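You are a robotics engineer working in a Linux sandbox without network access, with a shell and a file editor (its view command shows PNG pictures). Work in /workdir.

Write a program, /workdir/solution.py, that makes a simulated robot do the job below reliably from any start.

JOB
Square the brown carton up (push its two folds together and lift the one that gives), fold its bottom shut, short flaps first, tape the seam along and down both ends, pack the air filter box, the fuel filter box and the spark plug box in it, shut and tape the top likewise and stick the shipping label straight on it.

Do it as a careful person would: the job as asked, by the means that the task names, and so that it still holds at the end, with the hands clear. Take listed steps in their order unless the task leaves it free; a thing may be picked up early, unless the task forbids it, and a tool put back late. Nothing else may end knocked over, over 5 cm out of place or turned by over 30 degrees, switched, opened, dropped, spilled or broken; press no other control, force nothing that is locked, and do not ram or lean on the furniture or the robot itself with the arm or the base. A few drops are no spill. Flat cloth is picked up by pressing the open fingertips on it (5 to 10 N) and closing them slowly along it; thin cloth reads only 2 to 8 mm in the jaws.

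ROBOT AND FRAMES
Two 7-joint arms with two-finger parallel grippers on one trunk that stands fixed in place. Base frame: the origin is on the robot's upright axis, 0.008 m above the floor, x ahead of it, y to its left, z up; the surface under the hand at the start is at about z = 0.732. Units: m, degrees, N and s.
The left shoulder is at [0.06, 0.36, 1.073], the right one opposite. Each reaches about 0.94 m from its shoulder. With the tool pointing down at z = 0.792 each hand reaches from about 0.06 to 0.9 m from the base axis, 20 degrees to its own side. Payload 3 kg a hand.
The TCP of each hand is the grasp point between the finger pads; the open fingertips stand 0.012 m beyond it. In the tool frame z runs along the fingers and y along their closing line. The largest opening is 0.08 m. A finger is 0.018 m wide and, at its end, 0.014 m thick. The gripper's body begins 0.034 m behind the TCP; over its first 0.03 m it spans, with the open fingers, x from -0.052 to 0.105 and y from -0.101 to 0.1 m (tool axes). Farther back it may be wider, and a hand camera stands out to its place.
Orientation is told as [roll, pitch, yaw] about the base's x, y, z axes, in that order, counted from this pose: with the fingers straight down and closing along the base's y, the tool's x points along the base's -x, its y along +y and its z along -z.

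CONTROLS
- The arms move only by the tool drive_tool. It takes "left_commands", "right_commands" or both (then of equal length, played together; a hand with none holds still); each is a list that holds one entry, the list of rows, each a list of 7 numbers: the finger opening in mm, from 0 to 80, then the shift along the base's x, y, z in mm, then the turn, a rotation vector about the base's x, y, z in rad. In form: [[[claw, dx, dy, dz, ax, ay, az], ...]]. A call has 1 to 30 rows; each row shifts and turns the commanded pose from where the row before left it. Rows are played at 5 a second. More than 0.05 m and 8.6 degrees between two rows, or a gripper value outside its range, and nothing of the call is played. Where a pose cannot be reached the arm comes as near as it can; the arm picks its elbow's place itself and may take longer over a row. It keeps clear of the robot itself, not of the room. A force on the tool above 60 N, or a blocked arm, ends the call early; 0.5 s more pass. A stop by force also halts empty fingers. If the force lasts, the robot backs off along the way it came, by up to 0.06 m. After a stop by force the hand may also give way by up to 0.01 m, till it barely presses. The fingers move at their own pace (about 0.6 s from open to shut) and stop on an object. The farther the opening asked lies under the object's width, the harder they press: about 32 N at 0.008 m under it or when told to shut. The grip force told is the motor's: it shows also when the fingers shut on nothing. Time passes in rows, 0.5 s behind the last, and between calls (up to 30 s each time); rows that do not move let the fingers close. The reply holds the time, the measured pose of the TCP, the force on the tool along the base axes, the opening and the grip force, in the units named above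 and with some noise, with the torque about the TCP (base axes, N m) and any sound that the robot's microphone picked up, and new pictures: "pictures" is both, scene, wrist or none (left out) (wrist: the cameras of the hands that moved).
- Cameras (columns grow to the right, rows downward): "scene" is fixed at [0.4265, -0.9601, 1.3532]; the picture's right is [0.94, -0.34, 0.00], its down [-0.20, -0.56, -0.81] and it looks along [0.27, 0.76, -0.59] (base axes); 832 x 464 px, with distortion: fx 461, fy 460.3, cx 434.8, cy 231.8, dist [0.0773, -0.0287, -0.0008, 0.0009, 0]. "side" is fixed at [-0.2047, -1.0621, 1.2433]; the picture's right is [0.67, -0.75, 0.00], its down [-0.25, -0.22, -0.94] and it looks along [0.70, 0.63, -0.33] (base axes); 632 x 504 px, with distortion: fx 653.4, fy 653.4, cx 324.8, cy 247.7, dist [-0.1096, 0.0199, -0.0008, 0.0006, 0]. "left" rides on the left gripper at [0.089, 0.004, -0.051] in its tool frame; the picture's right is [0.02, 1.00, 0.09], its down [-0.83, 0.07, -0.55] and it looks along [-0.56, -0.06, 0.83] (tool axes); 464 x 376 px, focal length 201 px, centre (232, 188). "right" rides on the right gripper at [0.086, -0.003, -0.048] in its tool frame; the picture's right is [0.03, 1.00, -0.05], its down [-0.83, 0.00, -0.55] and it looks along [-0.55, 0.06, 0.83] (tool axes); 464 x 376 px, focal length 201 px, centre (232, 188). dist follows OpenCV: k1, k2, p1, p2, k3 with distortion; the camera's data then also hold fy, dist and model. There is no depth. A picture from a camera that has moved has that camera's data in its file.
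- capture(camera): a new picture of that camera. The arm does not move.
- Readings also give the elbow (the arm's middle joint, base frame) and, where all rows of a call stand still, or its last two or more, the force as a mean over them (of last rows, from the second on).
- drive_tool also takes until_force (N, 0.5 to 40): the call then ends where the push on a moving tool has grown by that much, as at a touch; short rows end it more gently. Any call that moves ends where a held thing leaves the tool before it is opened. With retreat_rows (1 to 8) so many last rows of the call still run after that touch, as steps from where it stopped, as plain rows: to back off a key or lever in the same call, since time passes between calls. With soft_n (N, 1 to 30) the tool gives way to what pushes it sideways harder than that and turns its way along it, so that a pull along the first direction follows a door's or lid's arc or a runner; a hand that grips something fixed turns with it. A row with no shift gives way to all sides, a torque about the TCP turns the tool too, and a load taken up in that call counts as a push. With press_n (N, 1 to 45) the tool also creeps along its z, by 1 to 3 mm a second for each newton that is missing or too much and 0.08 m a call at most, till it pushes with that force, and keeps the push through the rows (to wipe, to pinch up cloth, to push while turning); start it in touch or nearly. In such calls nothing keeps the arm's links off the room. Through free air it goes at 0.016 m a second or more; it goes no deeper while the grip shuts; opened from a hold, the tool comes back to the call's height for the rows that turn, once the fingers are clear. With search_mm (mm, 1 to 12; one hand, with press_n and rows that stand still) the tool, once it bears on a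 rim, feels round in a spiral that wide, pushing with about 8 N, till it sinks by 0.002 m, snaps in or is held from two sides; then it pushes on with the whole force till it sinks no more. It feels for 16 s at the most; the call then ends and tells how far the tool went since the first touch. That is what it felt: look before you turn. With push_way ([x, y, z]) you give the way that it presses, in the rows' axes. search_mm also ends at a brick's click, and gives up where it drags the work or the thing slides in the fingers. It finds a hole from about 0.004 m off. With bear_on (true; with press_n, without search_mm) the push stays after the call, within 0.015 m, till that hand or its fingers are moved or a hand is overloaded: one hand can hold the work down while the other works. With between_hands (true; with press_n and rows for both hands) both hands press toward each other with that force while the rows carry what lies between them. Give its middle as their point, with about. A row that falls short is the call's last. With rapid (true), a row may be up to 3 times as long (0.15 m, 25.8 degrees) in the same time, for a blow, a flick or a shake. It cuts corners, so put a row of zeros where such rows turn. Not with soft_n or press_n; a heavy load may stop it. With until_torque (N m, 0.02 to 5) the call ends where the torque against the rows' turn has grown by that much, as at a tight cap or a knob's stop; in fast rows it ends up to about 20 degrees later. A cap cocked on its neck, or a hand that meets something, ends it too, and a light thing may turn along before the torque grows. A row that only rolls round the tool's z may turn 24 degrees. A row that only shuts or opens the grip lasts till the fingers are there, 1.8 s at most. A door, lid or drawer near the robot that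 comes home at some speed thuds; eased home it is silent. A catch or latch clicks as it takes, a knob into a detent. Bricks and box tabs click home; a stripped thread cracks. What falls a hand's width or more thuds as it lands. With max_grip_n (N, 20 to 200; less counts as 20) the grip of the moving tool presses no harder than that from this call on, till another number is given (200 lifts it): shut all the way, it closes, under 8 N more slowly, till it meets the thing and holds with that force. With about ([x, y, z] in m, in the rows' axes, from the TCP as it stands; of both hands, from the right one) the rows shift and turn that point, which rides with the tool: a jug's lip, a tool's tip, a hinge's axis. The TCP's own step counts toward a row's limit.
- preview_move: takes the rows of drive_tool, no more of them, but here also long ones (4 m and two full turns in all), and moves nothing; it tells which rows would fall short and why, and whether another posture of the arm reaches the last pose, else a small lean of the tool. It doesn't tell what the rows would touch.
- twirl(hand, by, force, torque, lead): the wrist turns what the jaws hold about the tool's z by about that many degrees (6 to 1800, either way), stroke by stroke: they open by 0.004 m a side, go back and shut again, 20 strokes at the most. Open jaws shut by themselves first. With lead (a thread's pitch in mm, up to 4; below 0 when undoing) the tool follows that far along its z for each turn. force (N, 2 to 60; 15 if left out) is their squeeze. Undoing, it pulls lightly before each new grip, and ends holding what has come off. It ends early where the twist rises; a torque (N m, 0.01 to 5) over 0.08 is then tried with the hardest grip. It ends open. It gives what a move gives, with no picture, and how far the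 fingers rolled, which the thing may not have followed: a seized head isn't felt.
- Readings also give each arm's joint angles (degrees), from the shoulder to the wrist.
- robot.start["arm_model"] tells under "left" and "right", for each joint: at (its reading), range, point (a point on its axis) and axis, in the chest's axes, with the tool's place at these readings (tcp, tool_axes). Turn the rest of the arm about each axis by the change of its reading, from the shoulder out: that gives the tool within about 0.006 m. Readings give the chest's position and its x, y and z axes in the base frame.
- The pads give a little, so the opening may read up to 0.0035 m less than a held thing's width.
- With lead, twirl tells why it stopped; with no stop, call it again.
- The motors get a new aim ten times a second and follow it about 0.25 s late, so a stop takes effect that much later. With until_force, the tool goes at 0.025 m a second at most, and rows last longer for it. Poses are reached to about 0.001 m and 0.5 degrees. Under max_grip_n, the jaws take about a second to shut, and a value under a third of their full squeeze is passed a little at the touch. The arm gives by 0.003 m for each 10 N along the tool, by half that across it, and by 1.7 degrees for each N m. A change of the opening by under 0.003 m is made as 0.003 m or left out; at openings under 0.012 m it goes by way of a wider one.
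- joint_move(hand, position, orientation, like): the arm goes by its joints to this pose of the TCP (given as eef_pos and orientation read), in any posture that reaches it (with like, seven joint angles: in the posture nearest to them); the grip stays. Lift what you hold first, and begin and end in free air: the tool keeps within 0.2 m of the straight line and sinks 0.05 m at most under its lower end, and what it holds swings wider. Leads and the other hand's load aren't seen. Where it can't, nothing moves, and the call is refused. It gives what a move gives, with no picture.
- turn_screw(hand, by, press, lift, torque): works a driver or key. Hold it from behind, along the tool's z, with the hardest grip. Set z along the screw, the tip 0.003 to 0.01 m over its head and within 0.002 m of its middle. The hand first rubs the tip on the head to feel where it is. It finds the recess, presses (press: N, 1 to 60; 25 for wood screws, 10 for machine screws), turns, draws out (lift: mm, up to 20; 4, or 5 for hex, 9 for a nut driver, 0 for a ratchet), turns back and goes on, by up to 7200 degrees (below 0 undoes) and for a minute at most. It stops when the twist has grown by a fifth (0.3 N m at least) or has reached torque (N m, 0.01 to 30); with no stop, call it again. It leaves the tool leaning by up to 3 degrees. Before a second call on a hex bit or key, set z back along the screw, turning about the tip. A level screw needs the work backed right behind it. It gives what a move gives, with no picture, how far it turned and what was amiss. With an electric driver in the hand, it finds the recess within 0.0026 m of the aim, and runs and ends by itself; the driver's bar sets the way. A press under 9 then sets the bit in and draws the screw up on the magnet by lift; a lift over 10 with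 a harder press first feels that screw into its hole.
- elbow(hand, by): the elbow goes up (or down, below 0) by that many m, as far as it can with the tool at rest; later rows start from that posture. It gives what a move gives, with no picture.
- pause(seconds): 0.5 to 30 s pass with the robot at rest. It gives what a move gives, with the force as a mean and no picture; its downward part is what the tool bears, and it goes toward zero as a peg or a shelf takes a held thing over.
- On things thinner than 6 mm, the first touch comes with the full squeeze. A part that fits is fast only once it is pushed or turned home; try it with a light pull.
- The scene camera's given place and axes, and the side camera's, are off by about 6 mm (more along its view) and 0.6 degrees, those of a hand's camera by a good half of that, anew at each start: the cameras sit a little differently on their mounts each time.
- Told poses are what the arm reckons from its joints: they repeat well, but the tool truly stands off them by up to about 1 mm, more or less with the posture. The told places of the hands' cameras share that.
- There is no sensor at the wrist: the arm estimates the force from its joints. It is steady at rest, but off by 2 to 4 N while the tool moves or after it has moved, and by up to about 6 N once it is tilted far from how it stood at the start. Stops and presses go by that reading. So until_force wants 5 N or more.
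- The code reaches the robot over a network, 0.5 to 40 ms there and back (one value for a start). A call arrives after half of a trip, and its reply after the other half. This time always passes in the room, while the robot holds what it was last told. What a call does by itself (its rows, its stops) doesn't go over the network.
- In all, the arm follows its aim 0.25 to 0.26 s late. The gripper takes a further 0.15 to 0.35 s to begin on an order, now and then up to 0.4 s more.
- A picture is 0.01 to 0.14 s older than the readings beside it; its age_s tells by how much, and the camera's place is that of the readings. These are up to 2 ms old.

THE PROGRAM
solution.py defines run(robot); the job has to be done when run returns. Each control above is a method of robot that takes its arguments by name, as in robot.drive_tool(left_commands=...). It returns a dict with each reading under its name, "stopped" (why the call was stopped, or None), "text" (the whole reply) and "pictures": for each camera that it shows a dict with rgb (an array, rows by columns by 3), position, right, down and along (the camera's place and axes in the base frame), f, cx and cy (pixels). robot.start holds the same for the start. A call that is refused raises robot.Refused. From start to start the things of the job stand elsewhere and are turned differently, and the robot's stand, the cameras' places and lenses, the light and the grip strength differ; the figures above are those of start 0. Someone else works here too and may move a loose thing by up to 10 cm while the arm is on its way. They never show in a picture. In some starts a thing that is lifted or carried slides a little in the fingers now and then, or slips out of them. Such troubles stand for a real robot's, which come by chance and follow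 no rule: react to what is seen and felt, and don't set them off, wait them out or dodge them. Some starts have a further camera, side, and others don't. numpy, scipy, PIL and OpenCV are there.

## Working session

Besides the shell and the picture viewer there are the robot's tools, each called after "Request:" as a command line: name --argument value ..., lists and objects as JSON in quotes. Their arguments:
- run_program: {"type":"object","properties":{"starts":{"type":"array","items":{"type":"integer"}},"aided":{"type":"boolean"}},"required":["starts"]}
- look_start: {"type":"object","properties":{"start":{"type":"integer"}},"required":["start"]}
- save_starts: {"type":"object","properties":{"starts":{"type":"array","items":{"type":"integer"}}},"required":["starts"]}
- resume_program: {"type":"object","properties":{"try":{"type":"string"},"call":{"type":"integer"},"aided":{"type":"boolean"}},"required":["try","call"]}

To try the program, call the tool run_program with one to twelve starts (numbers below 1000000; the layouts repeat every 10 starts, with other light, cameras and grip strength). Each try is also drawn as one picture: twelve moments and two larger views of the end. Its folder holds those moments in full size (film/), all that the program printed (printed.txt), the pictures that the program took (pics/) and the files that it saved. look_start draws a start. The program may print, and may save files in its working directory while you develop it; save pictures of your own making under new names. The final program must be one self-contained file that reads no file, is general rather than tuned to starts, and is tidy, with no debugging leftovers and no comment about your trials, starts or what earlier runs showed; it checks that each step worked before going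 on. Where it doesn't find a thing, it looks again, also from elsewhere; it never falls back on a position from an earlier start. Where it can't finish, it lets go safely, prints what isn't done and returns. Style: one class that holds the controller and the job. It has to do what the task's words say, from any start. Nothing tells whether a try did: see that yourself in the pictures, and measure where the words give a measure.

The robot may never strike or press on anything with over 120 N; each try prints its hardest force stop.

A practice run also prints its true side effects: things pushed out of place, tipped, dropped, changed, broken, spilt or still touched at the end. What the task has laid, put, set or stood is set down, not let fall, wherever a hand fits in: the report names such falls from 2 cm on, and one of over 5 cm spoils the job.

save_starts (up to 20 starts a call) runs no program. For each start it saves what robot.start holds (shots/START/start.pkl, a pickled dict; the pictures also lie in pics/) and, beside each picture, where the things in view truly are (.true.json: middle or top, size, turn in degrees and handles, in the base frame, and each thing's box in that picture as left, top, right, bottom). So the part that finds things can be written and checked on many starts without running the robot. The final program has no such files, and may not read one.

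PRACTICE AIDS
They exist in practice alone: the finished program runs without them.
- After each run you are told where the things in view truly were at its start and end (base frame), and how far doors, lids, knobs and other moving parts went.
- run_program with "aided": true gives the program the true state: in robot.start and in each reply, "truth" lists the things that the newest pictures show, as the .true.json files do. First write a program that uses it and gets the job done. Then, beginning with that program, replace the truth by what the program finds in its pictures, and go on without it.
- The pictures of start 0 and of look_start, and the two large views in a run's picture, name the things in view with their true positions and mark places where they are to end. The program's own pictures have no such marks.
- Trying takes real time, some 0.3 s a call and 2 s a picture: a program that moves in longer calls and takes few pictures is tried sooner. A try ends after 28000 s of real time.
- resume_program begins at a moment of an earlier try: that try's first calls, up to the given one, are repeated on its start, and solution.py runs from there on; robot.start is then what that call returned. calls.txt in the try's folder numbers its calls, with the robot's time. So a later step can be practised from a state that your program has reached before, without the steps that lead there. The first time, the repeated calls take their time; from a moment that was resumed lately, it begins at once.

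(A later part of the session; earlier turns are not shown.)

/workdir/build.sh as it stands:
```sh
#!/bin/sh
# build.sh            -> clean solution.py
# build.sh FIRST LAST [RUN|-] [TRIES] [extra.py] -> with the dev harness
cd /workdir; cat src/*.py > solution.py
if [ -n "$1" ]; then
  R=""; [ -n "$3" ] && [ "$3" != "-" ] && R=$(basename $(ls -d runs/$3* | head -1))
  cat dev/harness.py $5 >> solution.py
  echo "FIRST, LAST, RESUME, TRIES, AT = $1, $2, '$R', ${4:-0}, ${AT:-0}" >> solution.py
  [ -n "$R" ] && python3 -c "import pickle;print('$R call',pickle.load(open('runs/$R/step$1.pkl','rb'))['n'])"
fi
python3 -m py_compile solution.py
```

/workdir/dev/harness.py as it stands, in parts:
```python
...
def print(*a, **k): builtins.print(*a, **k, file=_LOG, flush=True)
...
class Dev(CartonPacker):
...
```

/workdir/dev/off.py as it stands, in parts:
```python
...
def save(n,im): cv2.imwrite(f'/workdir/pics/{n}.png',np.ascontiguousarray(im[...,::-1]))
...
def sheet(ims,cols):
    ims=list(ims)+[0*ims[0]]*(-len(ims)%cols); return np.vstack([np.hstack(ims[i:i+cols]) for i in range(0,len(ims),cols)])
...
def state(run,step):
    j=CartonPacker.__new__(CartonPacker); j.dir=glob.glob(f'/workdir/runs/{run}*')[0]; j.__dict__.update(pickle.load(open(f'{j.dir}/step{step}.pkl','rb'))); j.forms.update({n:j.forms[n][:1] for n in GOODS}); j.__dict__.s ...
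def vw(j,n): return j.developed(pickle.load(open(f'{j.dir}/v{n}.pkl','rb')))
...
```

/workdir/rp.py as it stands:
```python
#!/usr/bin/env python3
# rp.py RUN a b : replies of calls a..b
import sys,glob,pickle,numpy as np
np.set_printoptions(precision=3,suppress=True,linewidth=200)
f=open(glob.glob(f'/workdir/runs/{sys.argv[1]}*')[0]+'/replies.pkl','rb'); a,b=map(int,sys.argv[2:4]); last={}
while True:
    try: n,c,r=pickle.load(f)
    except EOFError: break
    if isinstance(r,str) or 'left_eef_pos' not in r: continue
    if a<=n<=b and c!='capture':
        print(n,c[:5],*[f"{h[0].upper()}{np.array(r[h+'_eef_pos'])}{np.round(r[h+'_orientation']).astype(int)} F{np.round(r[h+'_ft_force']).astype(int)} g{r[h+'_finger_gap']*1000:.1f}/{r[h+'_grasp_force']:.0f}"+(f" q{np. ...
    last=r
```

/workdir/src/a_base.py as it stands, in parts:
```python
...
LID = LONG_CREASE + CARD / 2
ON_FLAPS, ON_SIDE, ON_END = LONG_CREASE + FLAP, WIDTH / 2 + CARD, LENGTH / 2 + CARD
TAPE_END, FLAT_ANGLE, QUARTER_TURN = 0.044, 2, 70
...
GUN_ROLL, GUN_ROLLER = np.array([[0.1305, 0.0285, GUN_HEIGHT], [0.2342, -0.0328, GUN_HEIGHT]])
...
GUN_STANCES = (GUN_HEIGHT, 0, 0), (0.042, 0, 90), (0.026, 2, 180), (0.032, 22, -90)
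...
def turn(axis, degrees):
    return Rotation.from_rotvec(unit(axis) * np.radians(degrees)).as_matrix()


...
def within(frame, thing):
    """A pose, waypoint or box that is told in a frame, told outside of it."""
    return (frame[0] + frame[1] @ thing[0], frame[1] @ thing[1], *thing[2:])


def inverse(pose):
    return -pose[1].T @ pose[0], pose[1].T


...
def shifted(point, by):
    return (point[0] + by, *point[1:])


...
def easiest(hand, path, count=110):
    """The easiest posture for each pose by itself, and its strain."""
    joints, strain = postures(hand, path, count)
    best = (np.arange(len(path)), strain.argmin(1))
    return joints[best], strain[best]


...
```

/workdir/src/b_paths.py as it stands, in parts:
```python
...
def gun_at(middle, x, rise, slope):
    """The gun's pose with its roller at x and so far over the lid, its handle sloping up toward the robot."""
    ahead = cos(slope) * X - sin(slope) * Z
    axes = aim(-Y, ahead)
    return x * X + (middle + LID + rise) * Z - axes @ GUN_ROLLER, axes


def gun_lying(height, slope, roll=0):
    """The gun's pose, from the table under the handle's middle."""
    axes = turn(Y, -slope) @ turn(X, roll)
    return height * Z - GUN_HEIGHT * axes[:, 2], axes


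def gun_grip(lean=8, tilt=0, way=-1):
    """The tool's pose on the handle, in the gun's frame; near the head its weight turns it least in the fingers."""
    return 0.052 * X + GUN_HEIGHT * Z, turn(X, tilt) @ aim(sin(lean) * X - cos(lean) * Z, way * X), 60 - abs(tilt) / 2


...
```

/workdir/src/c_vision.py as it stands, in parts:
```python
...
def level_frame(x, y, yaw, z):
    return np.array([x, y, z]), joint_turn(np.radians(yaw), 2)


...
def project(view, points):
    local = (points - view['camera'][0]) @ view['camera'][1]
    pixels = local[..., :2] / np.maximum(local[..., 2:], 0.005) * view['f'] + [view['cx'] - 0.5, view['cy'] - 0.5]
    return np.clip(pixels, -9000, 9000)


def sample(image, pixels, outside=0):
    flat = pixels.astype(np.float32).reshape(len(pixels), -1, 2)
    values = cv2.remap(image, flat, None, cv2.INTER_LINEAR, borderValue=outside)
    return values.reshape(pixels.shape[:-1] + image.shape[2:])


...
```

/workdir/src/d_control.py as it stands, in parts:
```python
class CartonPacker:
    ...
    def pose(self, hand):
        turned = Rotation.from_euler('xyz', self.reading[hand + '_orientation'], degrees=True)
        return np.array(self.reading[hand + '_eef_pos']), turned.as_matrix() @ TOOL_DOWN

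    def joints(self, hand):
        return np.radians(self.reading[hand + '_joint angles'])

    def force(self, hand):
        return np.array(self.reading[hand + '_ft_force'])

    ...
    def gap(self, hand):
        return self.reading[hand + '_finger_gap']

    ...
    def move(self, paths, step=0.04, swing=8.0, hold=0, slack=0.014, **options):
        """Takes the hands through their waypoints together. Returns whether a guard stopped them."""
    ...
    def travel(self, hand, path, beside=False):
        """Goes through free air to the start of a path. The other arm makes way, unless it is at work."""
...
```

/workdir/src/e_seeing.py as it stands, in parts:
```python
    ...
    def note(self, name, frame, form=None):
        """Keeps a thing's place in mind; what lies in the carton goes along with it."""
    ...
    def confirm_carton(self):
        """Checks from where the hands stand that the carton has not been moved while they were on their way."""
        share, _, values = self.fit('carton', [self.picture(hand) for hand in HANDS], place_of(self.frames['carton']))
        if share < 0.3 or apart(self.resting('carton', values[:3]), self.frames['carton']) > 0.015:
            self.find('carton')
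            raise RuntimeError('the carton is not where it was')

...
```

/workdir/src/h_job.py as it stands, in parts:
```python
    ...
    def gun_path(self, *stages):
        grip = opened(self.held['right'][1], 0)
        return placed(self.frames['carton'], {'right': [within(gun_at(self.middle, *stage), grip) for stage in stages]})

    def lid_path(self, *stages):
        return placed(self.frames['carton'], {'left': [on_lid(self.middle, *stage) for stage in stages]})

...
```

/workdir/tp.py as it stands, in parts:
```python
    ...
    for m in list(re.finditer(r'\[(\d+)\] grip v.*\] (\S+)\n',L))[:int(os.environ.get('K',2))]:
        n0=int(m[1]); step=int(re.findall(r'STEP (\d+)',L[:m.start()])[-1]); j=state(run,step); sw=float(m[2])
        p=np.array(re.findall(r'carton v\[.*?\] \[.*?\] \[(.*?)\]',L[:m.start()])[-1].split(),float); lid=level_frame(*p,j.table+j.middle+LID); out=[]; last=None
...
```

View /workdir/pics/o.png

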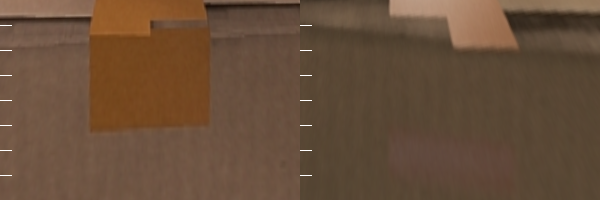

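```bash
cd /workdir && cat > dev/x5.py <<'E'
def go(self, *stages, **k):
    self.heard = ''
    self.move(self.gun_path(*stages), **{'step': 0.005, **k})
    lid = shifted(self.frames['carton'], (self.middle + LID) * Z)
    g = within(inverse(lid), within(self.pose('right'), inverse(self.held['right'][1]))); c = (g[0] + g[1] @ GUN_ROLLER) * 1000
    print(f'[{self.n}]', np.round(np.multiply(stages[-1], (1000, 1000, 1))), 'at', c.round(1), 'F', (self.force('right') @ lid[1]).round(0), 'M %.2f' % (np.array(self.reading['right_ft_torque']) @ lid[1][:, 1]), f"g{self.gap('right') * 1000:.1f}", self.heard, np.degrees(self.joints('right')).round()[[3, 4, 6]])
Dev.go = go
def lay_tape(self):
    self.travel('left', self.lid_path((-0.08, 0, 0.05))['left'])
    self.move(self.lid_path((-0.08, 0, -0.0127)), step=0.008, hold=1)
    self.note('carton', self.frames['carton'], [self.forms['carton'][0], 90, 90, 90, 90])
    self.confirm_carton()
    S = 72
    self.go((0.152, 0.025, 96), (0.147, -TAPE_END, S), step=0.04)
    for x in (0.127, 0.124, 0.122, 0.12, 0.118, 0.116, 0.114): self.go((x, -TAPE_END, S))
    for z in (-0.034, -0.024, -0.014, -0.003): self.go((0.114, z, S))
    self.go((0.117, 0.006, S), (0.114, 0.013, S), (0.105, 0.014, 80))
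    self.go((0.1, 0.008, 84))
    self.go((0.07, 0.008, 96), (0.017, 0.008, 96))
    self.move(self.lid_path((-0.08, 0, 0.04), (-0.08, 0.2, 0.05)), step=0.015)
    self.go(*np.linspace((0.017, 0.008, 96), (-0.053, 0.005, 40), 25), step=0.04)
    self.travel('left', self.lid_path((0.04, 0.17, 0.055, 26))['left'])
    self.move(self.lid_path((0.04, 0.05, 0.025, 26)))
    self.move(self.lid_path((0.04, 0.05, -0.011, 26)), step=0.005, hold=1)
    self.go((-0.117, 0.005, 40), step=0.004)
    self.go((-0.127, 0.008, 40), (-0.136, 0.004, 40), (-0.136, -0.006, 40), step=0.004)
    S = 10
    for s in (30, 20, S): self.go((-0.136, -0.006, s), step=0.01, slack=0.03)
    for x in (-0.127, -0.125, -0.123, -0.121): self.go((x, -0.011, S))
    for z in (-0.022, -0.032, -0.042): self.go((-0.121, z, S))
    for s in (30, 42, 48, 54, 60):
        self.go((-0.122, -0.042, s), step=0.01, hold=2)
        if 'snap' in self.heard: break
    self.go((-0.16, -0.045, 60))
    self.move(self.lid_path((0.04, 0.05, 0.04, 26), (0, 0.25, 0.06, 26)), step=0.02)
Dev.lay_tape = lay_tape
E
AT=296 ./build.sh 9 9 114_start115 1 dev/x5.py
```

```text
114_start115 call 263
```

Request:
resume_program --try "114_start115" --call 296 --aided true

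```text
start 115: the program ran to its end; ended at 693 s after 36 calls; force stops 0; side effects: none; picture: runs/115_start115/film.png
truly, at the start (base frame, m): brown carton middle [0.7, -0.16, 0.742], turned -59.0 degrees; air filter box middle [0.595, 0.088, 0.761], turned 113.0 degrees; brown carton inside top [0.662, -0.183, 0.818], turned -59.0 degrees; fuel filter box middle [0.834, 0.032, 0.761], turned 166.0 degrees; spark plug box middle [0.685, 0.201, 0.755], turned -113.0 degrees; shipping label middle [0.905, 0.225, 0.815], turned -95.0 degrees; brown carton left bottom flap middle [0.609, -0.174, 0.748], turned to 0.0 degrees (shut 90.0, open 0.0); brown carton front bottom flap middle [0.624, -0.206, 0.742], turned to 0.0 degrees (shut 90.0, open 0.0); brown carton back bottom flap middle [0.701, -0.335, 0.751], turned to 0.0 degrees (shut 90.0, open 0.0); brown carton left wall middle [0.682, -0.13, 0.748], turned to 2.0 degrees (shut 90.0, open 0.0); brown carton right bottom flap middle [0.723, -0.363, 0.744], turned to -0.0 degrees (shut 90.0, open 0.0); brown carton back wall middle [0.777, -0.289, 0.751], turned to 178.0 degrees (shut 90.0, open 0.0); brown carton right wall middle [0.796, -0.319, 0.744], turned to 2.0 degrees (shut 90.0, open 0.0); brown carton left top flap middle [0.755, -0.087, 0.748], turned to 0.0 degrees (shut 90.0, open 0.0); brown carton front top flap middle [0.776, -0.115, 0.742], turned to 0.0 degrees (shut 90.0, open 0.0); brown carton back top flap middle [0.854, -0.243, 0.751], turned to 0.0 degrees (shut 90.0, open 0.0)
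truly, at the end (base frame, m): brown carton middle [0.651, -0.084, 0.866], turned -14.0 degrees; air filter box middle [0.588, 0.336, 0.761], turned 113.0 degrees; brown carton inside top [0.67, -0.01, 0.911], turned -14.0 degrees; fuel filter box middle [0.827, 0.336, 0.761], turned 166.0 degrees; spark plug box middle [0.732, 0.312, 0.755], turned -113.0 degrees; shipping label middle [0.905, 0.225, 0.815], turned -95.0 degrees; red tape gun middle [0.894, -0.533, 0.769], turned -28.0 degrees
truly, parts that move: brown carton left bottom flap turns from 90 (shut) to 0 (open) degrees: 0 at the start, 0 to 152.7 on the way, 92.8 at the end; brown carton front bottom flap turns from 90 (shut) to 0 (open) degrees: 0 at the start, -87.6 to 90.4 on the way, 90.4 at the end; brown carton back bottom flap turns from 90 (shut) to 0 (open) degrees: 0 at the start, -87.9 to 90.4 on the way, 90.4 at the end; brown carton left wall turns from 90 (shut) to 0 (open) degrees: 2 at the start, 2 to 135 on the way, 88 at the end; brown carton right bottom flap turns from 90 (shut) to 0 (open) degrees: -0 at the start, -0 to 150.7 on the way, 92.4 at the end; brown carton back wall turns from 90 (shut) to 0 (open) degrees: 178 at the start, 45 to 178 on the way, 92 at the end; brown carton right wall turns from 90 (shut) to 0 (open) degrees: 2 at the start, 2 to 135 on the way, 88 at the end; brown carton left top flap turns from 90 (shut) to 0 (open) degrees: 0 at the start, 0 to 0 on the way, -0 at the end
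```

```bash
cd /workdir && d=$(ls -d runs/* | tail -1); echo $d; sed -n '8,$p' $d/log.txt | cut -c1-150
```

```text
runs/115_start115
[297] [147. -44.  72.] at [147.1   1.7 -45.3] F [ 1. -1. -5.] M 0.12 g22.0  [92. 40. 60.]
[298] [127. -44.  72.] at [128.7   1.5 -44.5] F [ 3.  1. -3.] M 0.03 g22.0  [96. 42. 58.]
[299] [124. -44.  72.] at [128.6   1.7 -44.6] F [ 5.  1. -3.] M -0.27 g22.0  [97. 42. 57.]
[300] [122. -44.  72.] at [128.4   0.9 -43.7] F [ 5. -0. -2.] M -0.46 g22.0  [97. 42. 56.]
[301] [120. -44.  72.] at [127.4   0.8 -43.8] F [ 7.  0. -4.] M -0.56 g22.1  [98. 42. 56.]
[302] [118. -44.  72.] at [126.5   0.9 -43.8] F [ 6. -0. -4.] M -0.65 g22.2  [98. 42. 56.]
[303] [116. -44.  72.] at [124.3   0.8 -43.8] F [ 6. -0. -3.] M -0.64 g22.6  [99. 42. 56.]
[304] [114. -44.  72.] at [122.4   0.9 -43.5] F [ 6.  1. -3.] M -0.69 g22.7  [99. 42. 55.]
[305] [114. -34.  72.] at [119.5   0.9 -33.7] F [ 4. -1. -4.] M -0.53 g22.7  [99. 43. 57.]
[306] [114. -24.  72.] at [118.8   1.  -24.5] F [ 3.  0. -6.] M -0.45 g22.6  [99. 43. 58.]
[307] [114. -14.  72.] at [118.5   0.9 -14.3] F [ 3. -1. -6.] M -0.50 g22.6  [99. 43. 59.]
[308] [114.  -3.  72.] at [118.5   1.1  -3.4] F [ 3. -1. -5.] M -0.42 g22.6  [98. 43. 60.]
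[309] [105.  14.  80.] at [104.9   2.3  13.5] F [-1.  0. -2.] M 0.05 g22.0 heard: rip [92. 42. 73.]
[310] [100.   8.  84.] at [103.    1.1  13.6] F [-0.  1. 10.] M -0.11 g22.0  [90. 41. 77.]
[311] [17.  8. 96.] at [16.3  1.2 12.3] F [3. 0. 8.] M 0.45 g22.2 heard: rip, rip [98. 47. 85.]
[313] [-53.   5.  40.] at [-49.4   0.7   8.1] F [ 1. -1.  2.] M -0.65 g22.6 heard: rip, rip, rip [137. 141. -24.]
[317] [-117.    5.   40.] at [-115.1   -0.3    7.7] F [ 2. -0.  1.] M -0.42 g22.6 heard: rip, rip [144. 150. -22.]
[318] [-136.   -6.   40.] at [-136.7   -0.2   -6.7] F [ 1.  1. -3.] M 0.37 g22.2  [146. 153. -23.]
[319] [-136.   -6.   30.] at [-135.6   -0.6   -7.1] F [ 0. -1. -3.] M 0.28 g22.2  [149. 163. -40.]
   [320] drive_tool F21  ['right hand out of reach, approached as far as the arm can: row 2 (row 2: joint 5 at its end (1 is at the shoulder); short b
[320] [-136.   -6.   20.] at [-133.8   -0.5   -9. ] F [ 1. -1. -4.] M 0.24 g22.2  [150. 164. -38.]
   [321] drive_tool F20  ['right hand out of reach, approached as far as the arm can: row 1 (row 1: joint 5 at its end (1 is at the shoulder); short b
tape_seam: the right hand fell short of its aim
   [326] drive_tool F6  ['heard: snap']
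  [332] gun v[332] [1.0] [  0.805  -0.505 -28.408] [] true at [-1.3  0.2 28.7] yaw 0.4
RuntimeError: the right hand fell short of its aim
```

```bash
cd /workdir; grep -n "gun v" runs/105_start35/log.txt | head -12 | cut -c1-150
```

```text
2:  [261] gun v[259, 261] [0.0, 0.13, 0.19, 0.19] NOT FOUND
3:  [269] gun v[263, 265, 267, 269] [0.0, 0.1, 0.72, 0.26] [  1.009  -0.236 160.891] [] true at [-1.2 -4.  21.5] yaw 1.1
5:  [271] gun v[271] [0.68] [  1.013  -0.233 163.36 ] [] true at [ 2.2  0.3 21.5] yaw -1.4
6:  [280] gun v[280] [0.66] [  0.858  -0.305 176.725] [] true at [ 1.5  0.5 21.5] yaw -1.7
7:  [282] gun v[282] [0.66] [  0.857  -0.306 175.717] [] true at [ 1.1 -1.  21.5] yaw -0.7
10:  [300] gun v[298, 300] [0.83] [  0.796  -0.367 -86.89 ] [] true at [ 1.4  3.1 21.5] yaw -2.1
11:  [303] gun v[303] [0.69] [  0.8    -0.367 -88.977] [] true at [ 0.5 -0.6 21.5] yaw -0.0
12:  [314] gun v[314] [0.75, 0.77, 0.1] NOT FOUND
13:  [318] gun v[316, 318] [0.95] [ 0.805 -0.561 90.385] [] true at [ 0.7  1.4 29.5] yaw 0.6
14:  [320] gun v[320] [0.91] [ 0.804 -0.56  90.217] [] true at [-0.4 -0.3 29.5] yaw 0.8
15:  [328] gun v[328] [0.91] [ 0.804 -0.56  90.22 ] [] true at [-0.4 -0.2 29.5] yaw 0.8
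16:  [337] gun v[337] [1.0] [ 0.782 -0.552  0.098] [] true at [-0.9 -0.3 29.5] yaw -0.1
```

```bash
cd /workdir && cat > /tmp/a.py <<'E'
exec(open('/workdir/dev/off.py').read())
ims=[]; j=state('105_start35',9)
for n,p in ((280,(0.858,-0.305,175.0)),(298,(0.8,-0.367,-89)),(300,(0.8,-0.367,-89)),(303,(0.8,-0.367,-89))):
    o,A=within(level_frame(*p,j.table),gun_lying(*GUN_STANCES[2]))
    v=vw(j,n); y,x=np.meshgrid(np.arange(0.05,-0.07,-0.0003),np.arange(0.14,0.27,0.0003),indexing='ij')
    im=cv2.remap(v['rgb'],project(v,o+np.dstack([x,y,0*x])@A.T).astype(np.float32),None,cv2.INTER_CUBIC)
    cv2.circle(im,(int((0.2342-0.14)/0.0003),int((0.05+0.0328)/0.0003)),40,(255,0,255),1); ims.append(im)
save('o',sheet(ims,4))
E
python3 /tmp/a.py
```

```text
(no output)
```

View /workdir/pics/o.png

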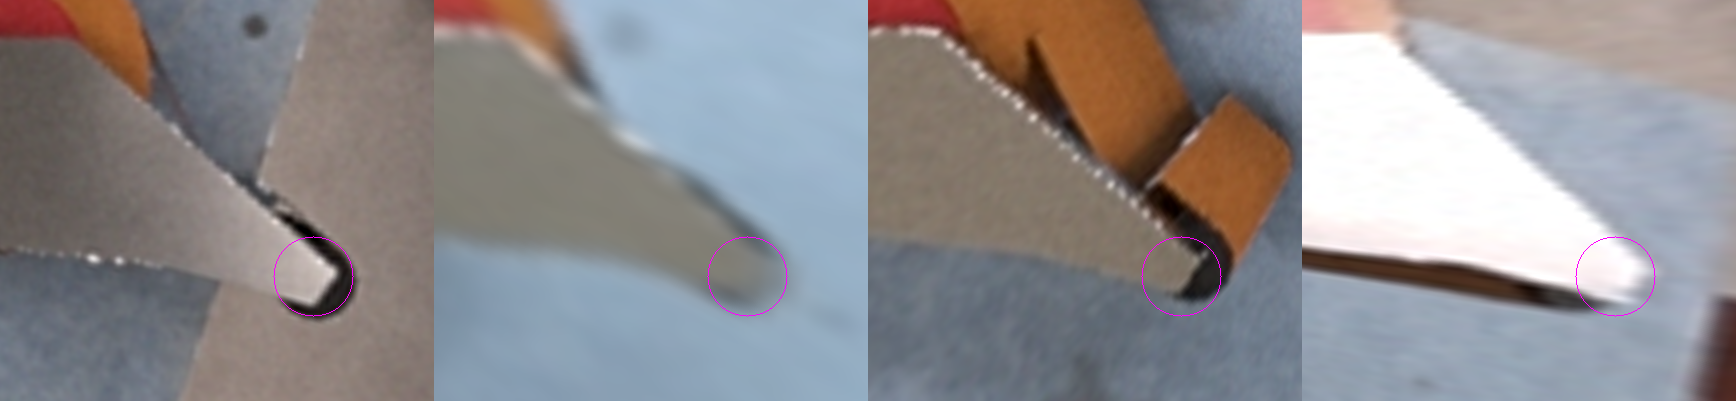

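```bash
cd /workdir; python3 - <<'E'
s=open('dev/x5.py').read()
a=s.index("    S = 72"); b=s.index("    self.go((0.07, 0.008")
s=s[:a]+'''    self.go((0.152, 0.025, 96), (0.147, -TAPE_END, 83), step=0.04)
    for x in (0.125, 0.122, 0.12, 0.118, 0.115): self.go((x, -TAPE_END, 83))
    for x, z, S in ((0.113, -0.034, 83.6), (0.111, -0.024, 84.2), (0.109, -0.014, 84.8), (0.107, -0.003, 85.4)): self.go((x, z, S))
    self.go((0.114, 0.006, 86), (0.114, 0.013, 86), (0.105, 0.014, 86))
    self.go((0.1, 0.008, 88))
'''+s[b:]
a=s.index("    self.go((-0.127, 0.008, 40)"); b=s.index("        self.go((-0.122, -0.042, s)")
s=s[:a]+'''    for x, z in ((-0.12, 0.002), (-0.121, -0.002), (-0.12, -0.007), (-0.119, -0.012), (-0.118, -0.018), (-0.117, -0.024), (-0.116, -0.031), (-0.115, -0.038)): self.go((x, z, 38))
    for s in (48, 54, 60):
'''+s[b:]
open('dev/x5.py','w').write(s.replace(", np.degrees(self.joints('right')).round()[[3, 4, 6]]",""))
E
AT=296 ./build.sh 9 9 114_start115 1 dev/x5.py
cat > tw.py <<'E'
#!/usr/bin/env python3
# tw.py RUN[:STATE_RUN]... : rectified near and far walls after each taping -> pics/o.png
exec(open('/workdir/dev/off.py').read())
import re
ims=[]
for run in sys.argv[1:]:
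    d=glob.glob(f'/workdir/runs/{run}*')[0]; L=open(d+'/log.txt').read()
    for m in re.finditer(r'carton v\[(\d+), (\d+)\] \[.*?\] \[(.*?)\].*\n(STEP 1[08]|tape_seam: the tape d|END)',L):
        step=int(re.findall(r'STEP (\d+)',L[:m.start()])[-1])
        if step not in (9,17): continue
        j=state(run,step); o,A=level_frame(*np.array(m[3].split(),float),j.table+j.middle+LID)
        for n,x in zip((m[1],m[2]),(-ON_END,ON_END)):
            v=vw(j,n); z,y=np.meshgrid(np.arange(0.015,-0.07,-0.0005),np.arange(-0.045,0.045,0.0005),indexing='ij')
            im=sample(v['rgb'],project(v,o+np.dstack([0*y+x,y,z])@A.T)); im=np.clip(im*(120/im.mean()),0,255).astype(np.uint8); im[30::20,:8]=255
            cv2.putText(im,f"{d.split('start')[1]}/{step}",(12,165),0,0.4,(255,255,255)); ims.append(im)
save('o',sheet(ims,min(len(ims),8)))
E
chmod +x tw.py
```

```text
114_start115 call 263
```

Request:
resume_program --try "114_start115" --call 296 --aided true

```text
start 115: the program ran to its end; ended at 705 s after 46 calls; force stops 0; side effects: none; picture: runs/116_start115/film.png
truly, at the start (base frame, m): brown carton middle [0.7, -0.16, 0.742], turned -59.0 degrees; air filter box middle [0.595, 0.088, 0.761], turned 113.0 degrees; brown carton inside top [0.662, -0.183, 0.818], turned -59.0 degrees; fuel filter box middle [0.834, 0.032, 0.761], turned 166.0 degrees; spark plug box middle [0.685, 0.201, 0.755], turned -113.0 degrees; shipping label middle [0.905, 0.225, 0.815], turned -95.0 degrees; brown carton left bottom flap middle [0.609, -0.174, 0.748], turned to 0.0 degrees (shut 90.0, open 0.0); brown carton front bottom flap middle [0.624, -0.206, 0.742], turned to 0.0 degrees (shut 90.0, open 0.0); brown carton back bottom flap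 middle [0.701, -0.335, 0.751], turned to 0.0 degrees (shut 90.0, open 0.0); brown carton left wall middle [0.682, -0.13, 0.748], turned to 2.0 degrees (shut 90.0, open 0.0); brown carton right bottom flap middle [0.723, -0.363, 0.744], turned to -0.0 degrees (shut 90.0, open 0.0); brown carton back wall middle [0.777, -0.289, 0.751], turned to 178.0 degrees (shut 90.0, open 0.0); brown carton right wall middle [0.796, -0.319, 0.744], turned to 2.0 degrees (shut 90.0, open 0.0); brown carton left top flap middle [0.755, -0.087, 0.748], turned to 0.0 degrees (shut 90.0, open 0.0); brown carton front top flap middle [0.776, -0.115, 0.742], turned to 0.0 degrees (shut 90.0, open 0.0); brown carton back top flap middle [0.854, -0.243, 0.751], turned to 0.0 degrees (shut 90.0, open 0.0)
truly, at the end (base frame, m): brown carton middle [0.649, -0.087, 0.866], turned -15.0 degrees; air filter box middle [0.588, 0.336, 0.761], turned 113.0 degrees; brown carton inside top [0.668, -0.013, 0.911], turned -15.0 degrees; fuel filter box middle [0.827, 0.336, 0.761], turned 166.0 degrees; spark plug box middle [0.732, 0.312, 0.755], turned -113.0 degrees; shipping label middle [0.905, 0.225, 0.815], turned -95.0 degrees; brown carton right bottom flap middle [0.742, -0.031, 0.911], turned to 92.6 degrees (shut 90.0, open 0.0); brown carton left bottom flap middle [0.599, 0.004, 0.911], turned to 93.0 degrees (shut 90.0, open 0.0); brown carton front bottom flap middle [0.659, -0.05, 0.917], turned to 90.5 degrees (shut 90.0, open 0.0); brown carton back bottom flap middle [0.683, 0.023, 0.917], turned to 90.4 degrees (shut 90.0, open 0.0); brown carton right wall middle [0.779, -0.042, 0.866], turned to 88.0 degrees (shut 90.0, open 0.0); brown carton left wall middle [0.563, 0.015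, 0.866], turned to 88.0 degrees (shut 90.0, open 0.0); brown carton back wall middle [0.693, 0.06, 0.866], turned to 92.0 degrees (shut 90.0, open 0.0); brown carton right top flap middle [0.779, -0.042, 0.781], turned to 0.0 degrees (shut 90.0, open 0.0); brown carton left top flap middle [0.563, 0.015, 0.781], turned to -0.0 degrees (shut 90.0, open 0.0); brown carton front top flap middle [0.649, -0.087, 0.777], turned to 0.8 degrees (shut 90.0, open 0.0)
truly, parts that move: brown carton left bottom flap turns from 90 (shut) to 0 (open) degrees: 0 at the start, 0 to 93 on the way, 93 at the end; brown carton front bottom flap turns from 90 (shut) to 0 (open) degrees: 0 at the start, 0 to 90.5 on the way, 90.5 at the end; brown carton back bottom flap turns from 90 (shut) to 0 (open) degrees: 0 at the start, 0 to 90.4 on the way, 90.4 at the end; brown carton left wall turns from 90 (shut) to 0 (open) degrees: 2 at the start, 2 to 88 on the way, 88 at the end; brown carton right bottom flap turns from 90 (shut) to 0 (open) degrees: -0 at the start, -0 to 92.6 on the way, 92.6 at the end; brown carton back wall turns from 90 (shut) to 0 (open) degrees: 178 at the start, 92 to 178 on the way, 92 at the end; brown carton right wall turns from 90 (shut) to 0 (open) degrees: 2 at the start, 2 to 88 on the way, 88 at the end; brown carton left top flap turns from 90 (shut) to 0 (open) degrees: 0 at the start, 0 to 0 on the way, -0 at the end
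```

```bash
cd /workdir && d=$(ls -d runs/* | tail -1); echo $d; sed -n '8,$p' $d/log.txt | cut -c1-120; ./tw.py $(basename $d)
```

```text
runs/116_start115
[297] [147. -44.  83.] at [146.9   1.2 -45. ] F [ 0. -0. -4.] M 0.16 g22.0 
[298] [125. -44.  83.] at [126.2   0.8 -45. ] F [ 2.  0. -2.] M 0.09 g22.0 
[299] [122. -44.  83.] at [126.    0.6 -44.3] F [ 3. -0. -3.] M -0.25 g22.0 
[300] [120. -44.  83.] at [125.4   0.6 -44.8] F [ 5. -0. -2.] M -0.36 g22.0 
[301] [118. -44.  83.] at [124.    0.4 -45.2] F [ 6.  0. -4.] M -0.44 g22.1 heard: rip
[302] [115. -44.  83.] at [121.5   0.4 -45.2] F [ 5. -0. -4.] M -0.55 g22.3 
[303] [113. -34.  84.] at [119.3   0.5 -35.3] F [ 3.  1. -6.] M -0.58 g22.6 heard: rip
[304] [111. -24.  84.] at [117.4  -0.1 -25.2] F [ 4.  0. -6.] M -0.67 g22.7 
[305] [109. -14.  85.] at [114.9  -0.3 -15.3] F [ 5.  1. -7.] M -0.53 g23.0 heard: rip
[306] [107.  -3.  85.] at [113.3  -0.3  -4.7] F [ 4. -1. -7.] M -0.64 g23.2 
[307] [105.  14.  86.] at [103.8   1.5  14.2] F [2. 1. 1.] M 0.28 g22.0 heard: rip
[308] [100.   8.  88.] at [101.9   0.9  13.8] F [ 2.  1. 15.] M 0.28 g22.0 
[309] [17.  8. 96.] at [15.3  1.3 10.8] F [3. 1. 7.] M 0.54 g22.6 heard: rip, rip
[311] [-53.   5.  40.] at [-49.8   0.7   7. ] F [ 3. -1.  2.] M -0.76 g22.6 heard: rip, rip, rip
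[315] [-117.    5.   40.] at [-115.4   -0.3    6.6] F [1. 1. 2.] M -0.69 g22.6 heard: rip, rip
[316] [-120.    2.   38.] at [-117.6    0.9    4.4] F [1. 1. 4.] M -0.72 g22.9 
[317] [-121.   -2.   38.] at [-120.3    1.8    1.6] F [-1.  1.  7.] M -0.69 g23.3 
[318] [-120.   -7.   38.] at [-118.7    2.2   -3.9] F [-2. -0.  6.] M -0.80 g24.1 
[319] [-119.  -12.   38.] at [-116.7    2.1   -8.6] F [-1.  1.  6.] M -0.76 g25.0 
[320] [-118.  -18.   38.] at [-114.6    2.4  -14.3] F [-0.  1.  6.] M -0.74 g25.8 heard: rip
[321] [-117.  -24.   38.] at [-114.5    2.2  -20.2] F [-1. -0.  6.] M -0.87 g26.6 
[322] [-116.  -31.   38.] at [-113.2    2.   -26.6] F [-0. -1.  5.] M -0.97 g27.7 
[323] [-115.  -38.   38.] at [-112.1    2.2  -33.3] F [-1.  0.  6.] M -1.01 g28.9 
[324] [-122.  -42.   48.] at [-116.3    1.9  -36.3] F [-1.  0.  6.] M -1.09 g30.6 heard: rip
[325] [-122.  -42.   54.] at [-114.7    0.6  -36.3] F [-3.  1.  5.] M -1.23 g31.7 
[326] [-122.  -42.   60.] at [-113.4    1.6  -34.5] F [-2. -0.  9.] M -1.49 g32.8 
[327] [-160.  -45.   60.] at [-148.9    0.7  -37.7] F [ 3. -0. 10.] M -1.78 g33.4 
   [329] drive_tool F5  ['heard: snap']
  [336] gun v[336] [1.0] [  0.807  -0.506 -27.571] [] true at [-2.1 -0.5 28.7] yaw 0.6
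  [340] carton v[338, 340] [0.87] [  0.67   -0.014 -14.224] [87.8 88.1 90.  87.9 90. ] true th 88.0 at [  0.7   0.3 125.
tape_seam: the tape does not lie as it should
RuntimeError: the tape does not lie as it should
```

View /workdir/pics/o.png

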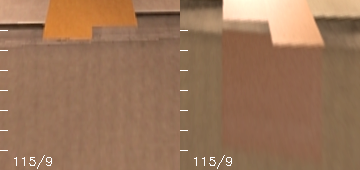

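```bash
cd /workdir; python3 - <<'E'
s=open('dev/x5.py').read()
a=s.index("    for x, z in ((-0.12, 0.002)"); b=s.index("    for s in (48")
s=s[:a]+'''    self.go((-0.127, 0.008, 40), (-0.136, 0.004, 40), (-0.136, -0.003, 37), step=0.004)
    for x, z in ((-0.125, -0.006), (-0.119, -0.008), (-0.117, -0.012), (-0.117, -0.017), (-0.116, -0.022), (-0.116, -0.027), (-0.115, -0.033), (-0.115, -0.039)): self.go((x, z, 36))
'''+s[b:]
open('dev/x5.py','w').write(s)
E
AT=296 ./build.sh 9 9 114_start115 1 dev/x5.py
```

```text
114_start115 call 263
```

Request:
resume_program --try "114_start115" --call 296 --aided true

```text
start 115: the program ran to its end; ended at 705 s after 46 calls; force stops 0; side effects: none; picture: runs/117_start115/film.png
truly, at the start (base frame, m): brown carton middle [0.7, -0.16, 0.742], turned -59.0 degrees; air filter box middle [0.595, 0.088, 0.761], turned 113.0 degrees; brown carton inside top [0.662, -0.183, 0.818], turned -59.0 degrees; fuel filter box middle [0.834, 0.032, 0.761], turned 166.0 degrees; spark plug box middle [0.685, 0.201, 0.755], turned -113.0 degrees; shipping label middle [0.905, 0.225, 0.815], turned -95.0 degrees; brown carton left bottom flap middle [0.609, -0.174, 0.748], turned to 0.0 degrees (shut 90.0, open 0.0); brown carton front bottom flap middle [0.624, -0.206, 0.742], turned to 0.0 degrees (shut 90.0, open 0.0); brown carton back bottom flap middle [0.701, -0.335, 0.751], turned to 0.0 degrees (shut 90.0, open 0.0); brown carton left wall middle [0.682, -0.13, 0.748], turned to 2.0 degrees (shut 90.0, open 0.0); brown carton right bottom flap middle [0.723, -0.363, 0.744], turned to -0.0 degrees (shut 90.0, open 0.0); brown carton back wall middle [0.777, -0.289, 0.751], turned to 178.0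 degrees (shut 90.0, open 0.0); brown carton right wall middle [0.796, -0.319, 0.744], turned to 2.0 degrees (shut 90.0, open 0.0); brown carton left top flap middle [0.755, -0.087, 0.748], turned to 0.0 degrees (shut 90.0, open 0.0); brown carton front top flap middle [0.776, -0.115, 0.742], turned to 0.0 degrees (shut 90.0, open 0.0); brown carton back top flap middle [0.854, -0.243, 0.751], turned to 0.0 degrees (shut 90.0, open 0.0)
truly, at the end (base frame, m): brown carton middle [0.65, -0.088, 0.866], turned -14.0 degrees; air filter box middle [0.588, 0.336, 0.761], turned 113.0 degrees; brown carton inside top [0.669, -0.013, 0.911], turned -14.0 degrees; fuel filter box middle [0.827, 0.336, 0.761], turned 166.0 degrees; spark plug box middle [0.732, 0.312, 0.755], turned -113.0 degrees; shipping label middle [0.905, 0.225, 0.815], turned -95.0 degrees; brown carton right bottom flap middle [0.744, -0.031, 0.91], turned to 94.8 degrees (shut 90.0, open 0.0); brown carton left bottom flap middle [0.6, 0.004, 0.911], turned to 92.8 degrees (shut 90.0, open 0.0); brown carton front bottom flap middle [0.66, -0.051, 0.917], turned to 90.4 degrees (shut 90.0, open 0.0); brown carton back bottom flap middle [0.684, 0.023, 0.917], turned to 90.5 degrees (shut 90.0, open 0.0); brown carton right wall middle [0.78, -0.042, 0.866], turned to 88.0 degrees (shut 90.0, open 0.0); brown carton left wall middle [0.564, 0.014, 0.866], turned to 88.0 degrees (shut 90.0, open 0.0); brown carton back wall middle [0.693, 0.06, 0.866], turned to 92.0 degrees (shut 90.0, open 0.0); brown carton right top flap middle [0.78, -0.042, 0.781], turned to 0.0 degrees (shut 90.0, open 0.0); brown carton left top flap middle [0.564, 0.014, 0.781], turned to -0.0 degrees (shut 90.0, open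 0.0); brown carton front top flap middle [0.65, -0.087, 0.777], turned to 0.9 degrees (shut 90.0, open 0.0)
truly, parts that move: brown carton left bottom flap turns from 90 (shut) to 0 (open) degrees: 0 at the start, 0 to 92.9 on the way, 92.8 at the end; brown carton front bottom flap turns from 90 (shut) to 0 (open) degrees: 0 at the start, 0 to 90.4 on the way, 90.4 at the end; brown carton back bottom flap turns from 90 (shut) to 0 (open) degrees: 0 at the start, 0 to 90.5 on the way, 90.5 at the end; brown carton left wall turns from 90 (shut) to 0 (open) degrees: 2 at the start, 2 to 88 on the way, 88 at the end; brown carton right bottom flap turns from 90 (shut) to 0 (open) degrees: -0 at the start, -0 to 94.8 on the way, 94.8 at the end; brown carton back wall turns from 90 (shut) to 0 (open) degrees: 178 at the start, 92 to 178 on the way, 92 at the end; brown carton right wall turns from 90 (shut) to 0 (open) degrees: 2 at the start, 2 to 88 on the way, 88 at the end; brown carton left top flap turns from 90 (shut) to 0 (open) degrees: 0 at the start, 0 to 0 on the way, -0 at the end
```

```bash
cd /workdir && d=$(ls -d runs/* | tail -1); echo $d; sed -n '22,$p' $d/log.txt | cut -c1-120; ./tw.py $(basename $d) 114_start119 114_start112
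```

```text
runs/117_start115
[315] [-117.    5.   40.] at [-115.4   -0.3    6.4] F [1. 0. 2.] M -0.63 g22.7 heard: rip, rip
[316] [-136.   -3.   37.] at [-136.6   -0.4   -4.1] F [ 1. -0. -3.] M 0.25 g22.2 
[317] [-125.   -6.   36.] at [-124.8   -0.5   -6.6] F [-2.  1. -4.] M 0.17 g22.2 
[318] [-119.   -8.   36.] at [-121.3   -0.3  -10.8] F [-3.  1. -4.] M 0.62 g22.3 
[319] [-117.  -12.   36.] at [-119.    -0.1  -14.6] F [-3.  1. -2.] M 0.77 g22.6 
[320] [-117.  -17.   36.] at [-119.     0.   -19.4] F [-3. -0. -3.] M 0.71 g22.6 
[321] [-116.  -22.   36.] at [-118.5    0.5  -24.2] F [-3. -0. -3.] M 0.67 g22.7 
[322] [-116.  -27.   36.] at [-117.4   -0.2  -29.2] F [-2. -0. -4.] M 0.63 g22.8 
[323] [-115.  -33.   36.] at [-116.9   -0.2  -35.1] F [-3.  0. -3.] M 0.73 g22.9 
[324] [-115.  -39.   36.] at [-116.7   -0.6  -40.7] F [-3. -1. -3.] M 0.70 g22.9 
[325] [-122.  -42.   48.] at [-121.1    0.7  -42. ] F [-2. -0. -5.] M 0.32 g22.4 
   [326] drive_tool F20  ['heard: snap']
[326] [-122.  -42.   54.] at [-124.     0.7  -43.9] F [-4.  1. -4.] M 0.53 g22.4 heard: snap
[327] [-160.  -45.   60.] at [-159.6    0.8  -45.8] F [ 1. -0. -5.] M 0.24 g22.1 
  [336] gun v[336] [0.99] [  0.803  -0.505 -27.755] [] true at [-1.6  0.  28.7] yaw 0.8
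  [340] carton v[338, 340] [0.86] [  0.671  -0.014 -14.049] [87.7 88.  90.  87.8 90. ] true th 88.0 at [  0.8   0.3 125.
tape_seam: the tape does not lie as it should
RuntimeError: the tape does not lie as it should
```

View /workdir/pics/o.png

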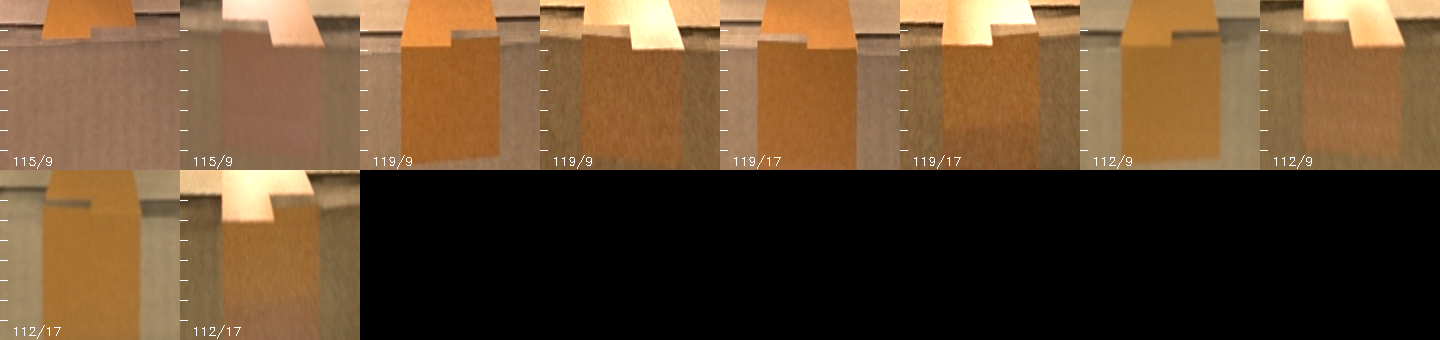

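```bash
cd /workdir; cat > /tmp/a.py <<'E'
exec(open('/workdir/dev/off.py').read())
S=np.arange(40,-1,-5); print(S)
for p in ((0.672,-0.012,-15),(0.672,-0.012,-7),(0.69,-0.012,-15),(0.642,-0.088,-15),(0.642,-0.088,-5),(0.628,-0.162,-2.5)):
  for m in (ON_FLAPS,LID):
    F=level_frame(*p,0.74); out=[]
    for roll in (0,-10):
        P=[]
        for s in S:
            g=gun_at(m,-0.127,-0.011,s); c=g[0]+g[1]@GUN_ROLLER; g=(c+turn(X,roll)@(g[0]-c),turn(X,roll)@g[1]); P.append(within(F,within(g,gun_grip(18.7))))
        q,st=easiest('right',P,220); out.append(' '.join(f'{x:.1f}' for x in st))
        if p==(0.672,-0.012,-7) and roll==0: print(np.degrees(q[::2]).round())
    print(p,round(m,2),' | '.join(out))
E
python3 /tmp/a.py; ./rp.py 115_start115 318 320 q | cut -c1-220 | sed 's/L\[.*R\[/R[/'
```

```text
[40 35 30 25 20 15 10  5  0]
(0.672, -0.012, -15) 0.13 0.4 0.6 inf inf inf inf inf 1.0 0.7 | 0.1 0.3 0.5 0.8 inf inf inf inf inf
(0.672, -0.012, -15) 0.05 0.6 0.8 inf inf 1.1 0.9 0.6 0.4 0.3 | 0.4 0.7 inf inf inf inf inf inf 1.0
[[  36.  -10.    4.  149.  137.   44.  -23.]
 [  60.  -10.  -19.  152.  146.   47.  -44.]
 [ 105.  -14.  -64.  155.  152.   50.  -68.]
 [ -51.   33.   87.  156.  152.   52. -100.]
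 [ -45.   48.   75.  155.  146.   55. -122.]]
(0.672, -0.012, -7) 0.13 0.0 0.0 0.1 0.2 0.4 0.5 0.5 0.4 0.3 | 0.0 0.0 0.0 0.2 0.3 0.5 0.6 0.7 0.7
[[ -47.    1.   85.  149.  142.   52.  -34.]
 [ -40.   15.   78.  151.  147.   52.  -61.]
 [ -37.   29.   72.  153.  149.   54.  -86.]
 [ -34.   42.   65.  153.  145.   59. -107.]
 [ -23.   43.   53.  152.  142.   69. -116.]]
(0.672, -0.012, -7) 0.05 0.1 0.1 0.2 0.2 0.3 0.3 0.2 0.2 0.1 | 0.0 0.1 0.2 0.3 0.5 0.6 0.6 0.5 0.3
(0.69, -0.012, -15) 0.13 0.3 0.5 0.8 inf inf inf inf 1.0 0.7 | 0.1 0.2 0.4 0.7 inf inf inf inf inf
(0.69, -0.012, -15) 0.05 0.5 0.7 0.9 inf 1.0 0.8 0.6 0.4 0.3 | 0.3 0.6 0.9 inf inf inf inf inf 1.0
(0.642, -0.088, -15) 0.13 0.2 0.5 0.8 1.1 inf inf 1.2 0.9 0.7 | 0.0 0.2 0.4 0.7 inf inf inf inf inf
(0.642, -0.088, -15) 0.05 0.4 0.6 0.8 0.8 0.8 0.6 0.5 0.4 0.3 | 0.3 0.5 0.9 inf inf inf inf 0.9 0.6
(0.642, -0.088, -5) 0.13 0.2 0.3 0.4 0.5 0.5 0.6 0.6 0.6 0.6 | 0.1 0.1 0.2 0.2 0.4 0.5 0.6 0.7 0.7
(0.642, -0.088, -5) 0.05 0.3 0.3 0.4 0.4 0.4 0.4 0.4 0.4 0.4 | 0.1 0.1 0.2 0.3 0.4 0.4 0.5 0.4 0.4
(0.628, -0.162, -2.5) 0.13 0.4 0.5 0.8 0.9 1.0 1.2 1.4 1.9 2.4 | 0.3 0.3 0.4 0.5 0.6 0.7 0.8 0.8 0.9
(0.628, -0.162, -2.5) 0.05 0.6 0.7 0.8 0.8 0.9 0.9 0.9 0.8 0.7 | 0.3 0.4 0.5 0.5 0.6 0.6 0.6 0.7 0.7
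318 drive R[0.424 0.05  1.054][ 75  38 -38] F[ 1  1 -3] g22.2/23 q[ -5 -13  52 146 153  41 -23] 
319 drive R[0.404 0.056 1.031][ 79  28 -36] F[ 0 -1 -3] g22.2/23 q[ -7 -12  56 149 163  46 -40] 
320 drive R[0.4   0.056 1.023][ 80  26 -35] F[ 0 -1 -4] g22.2/23 q[-19 -17  69 150 164  49 -38] 
```

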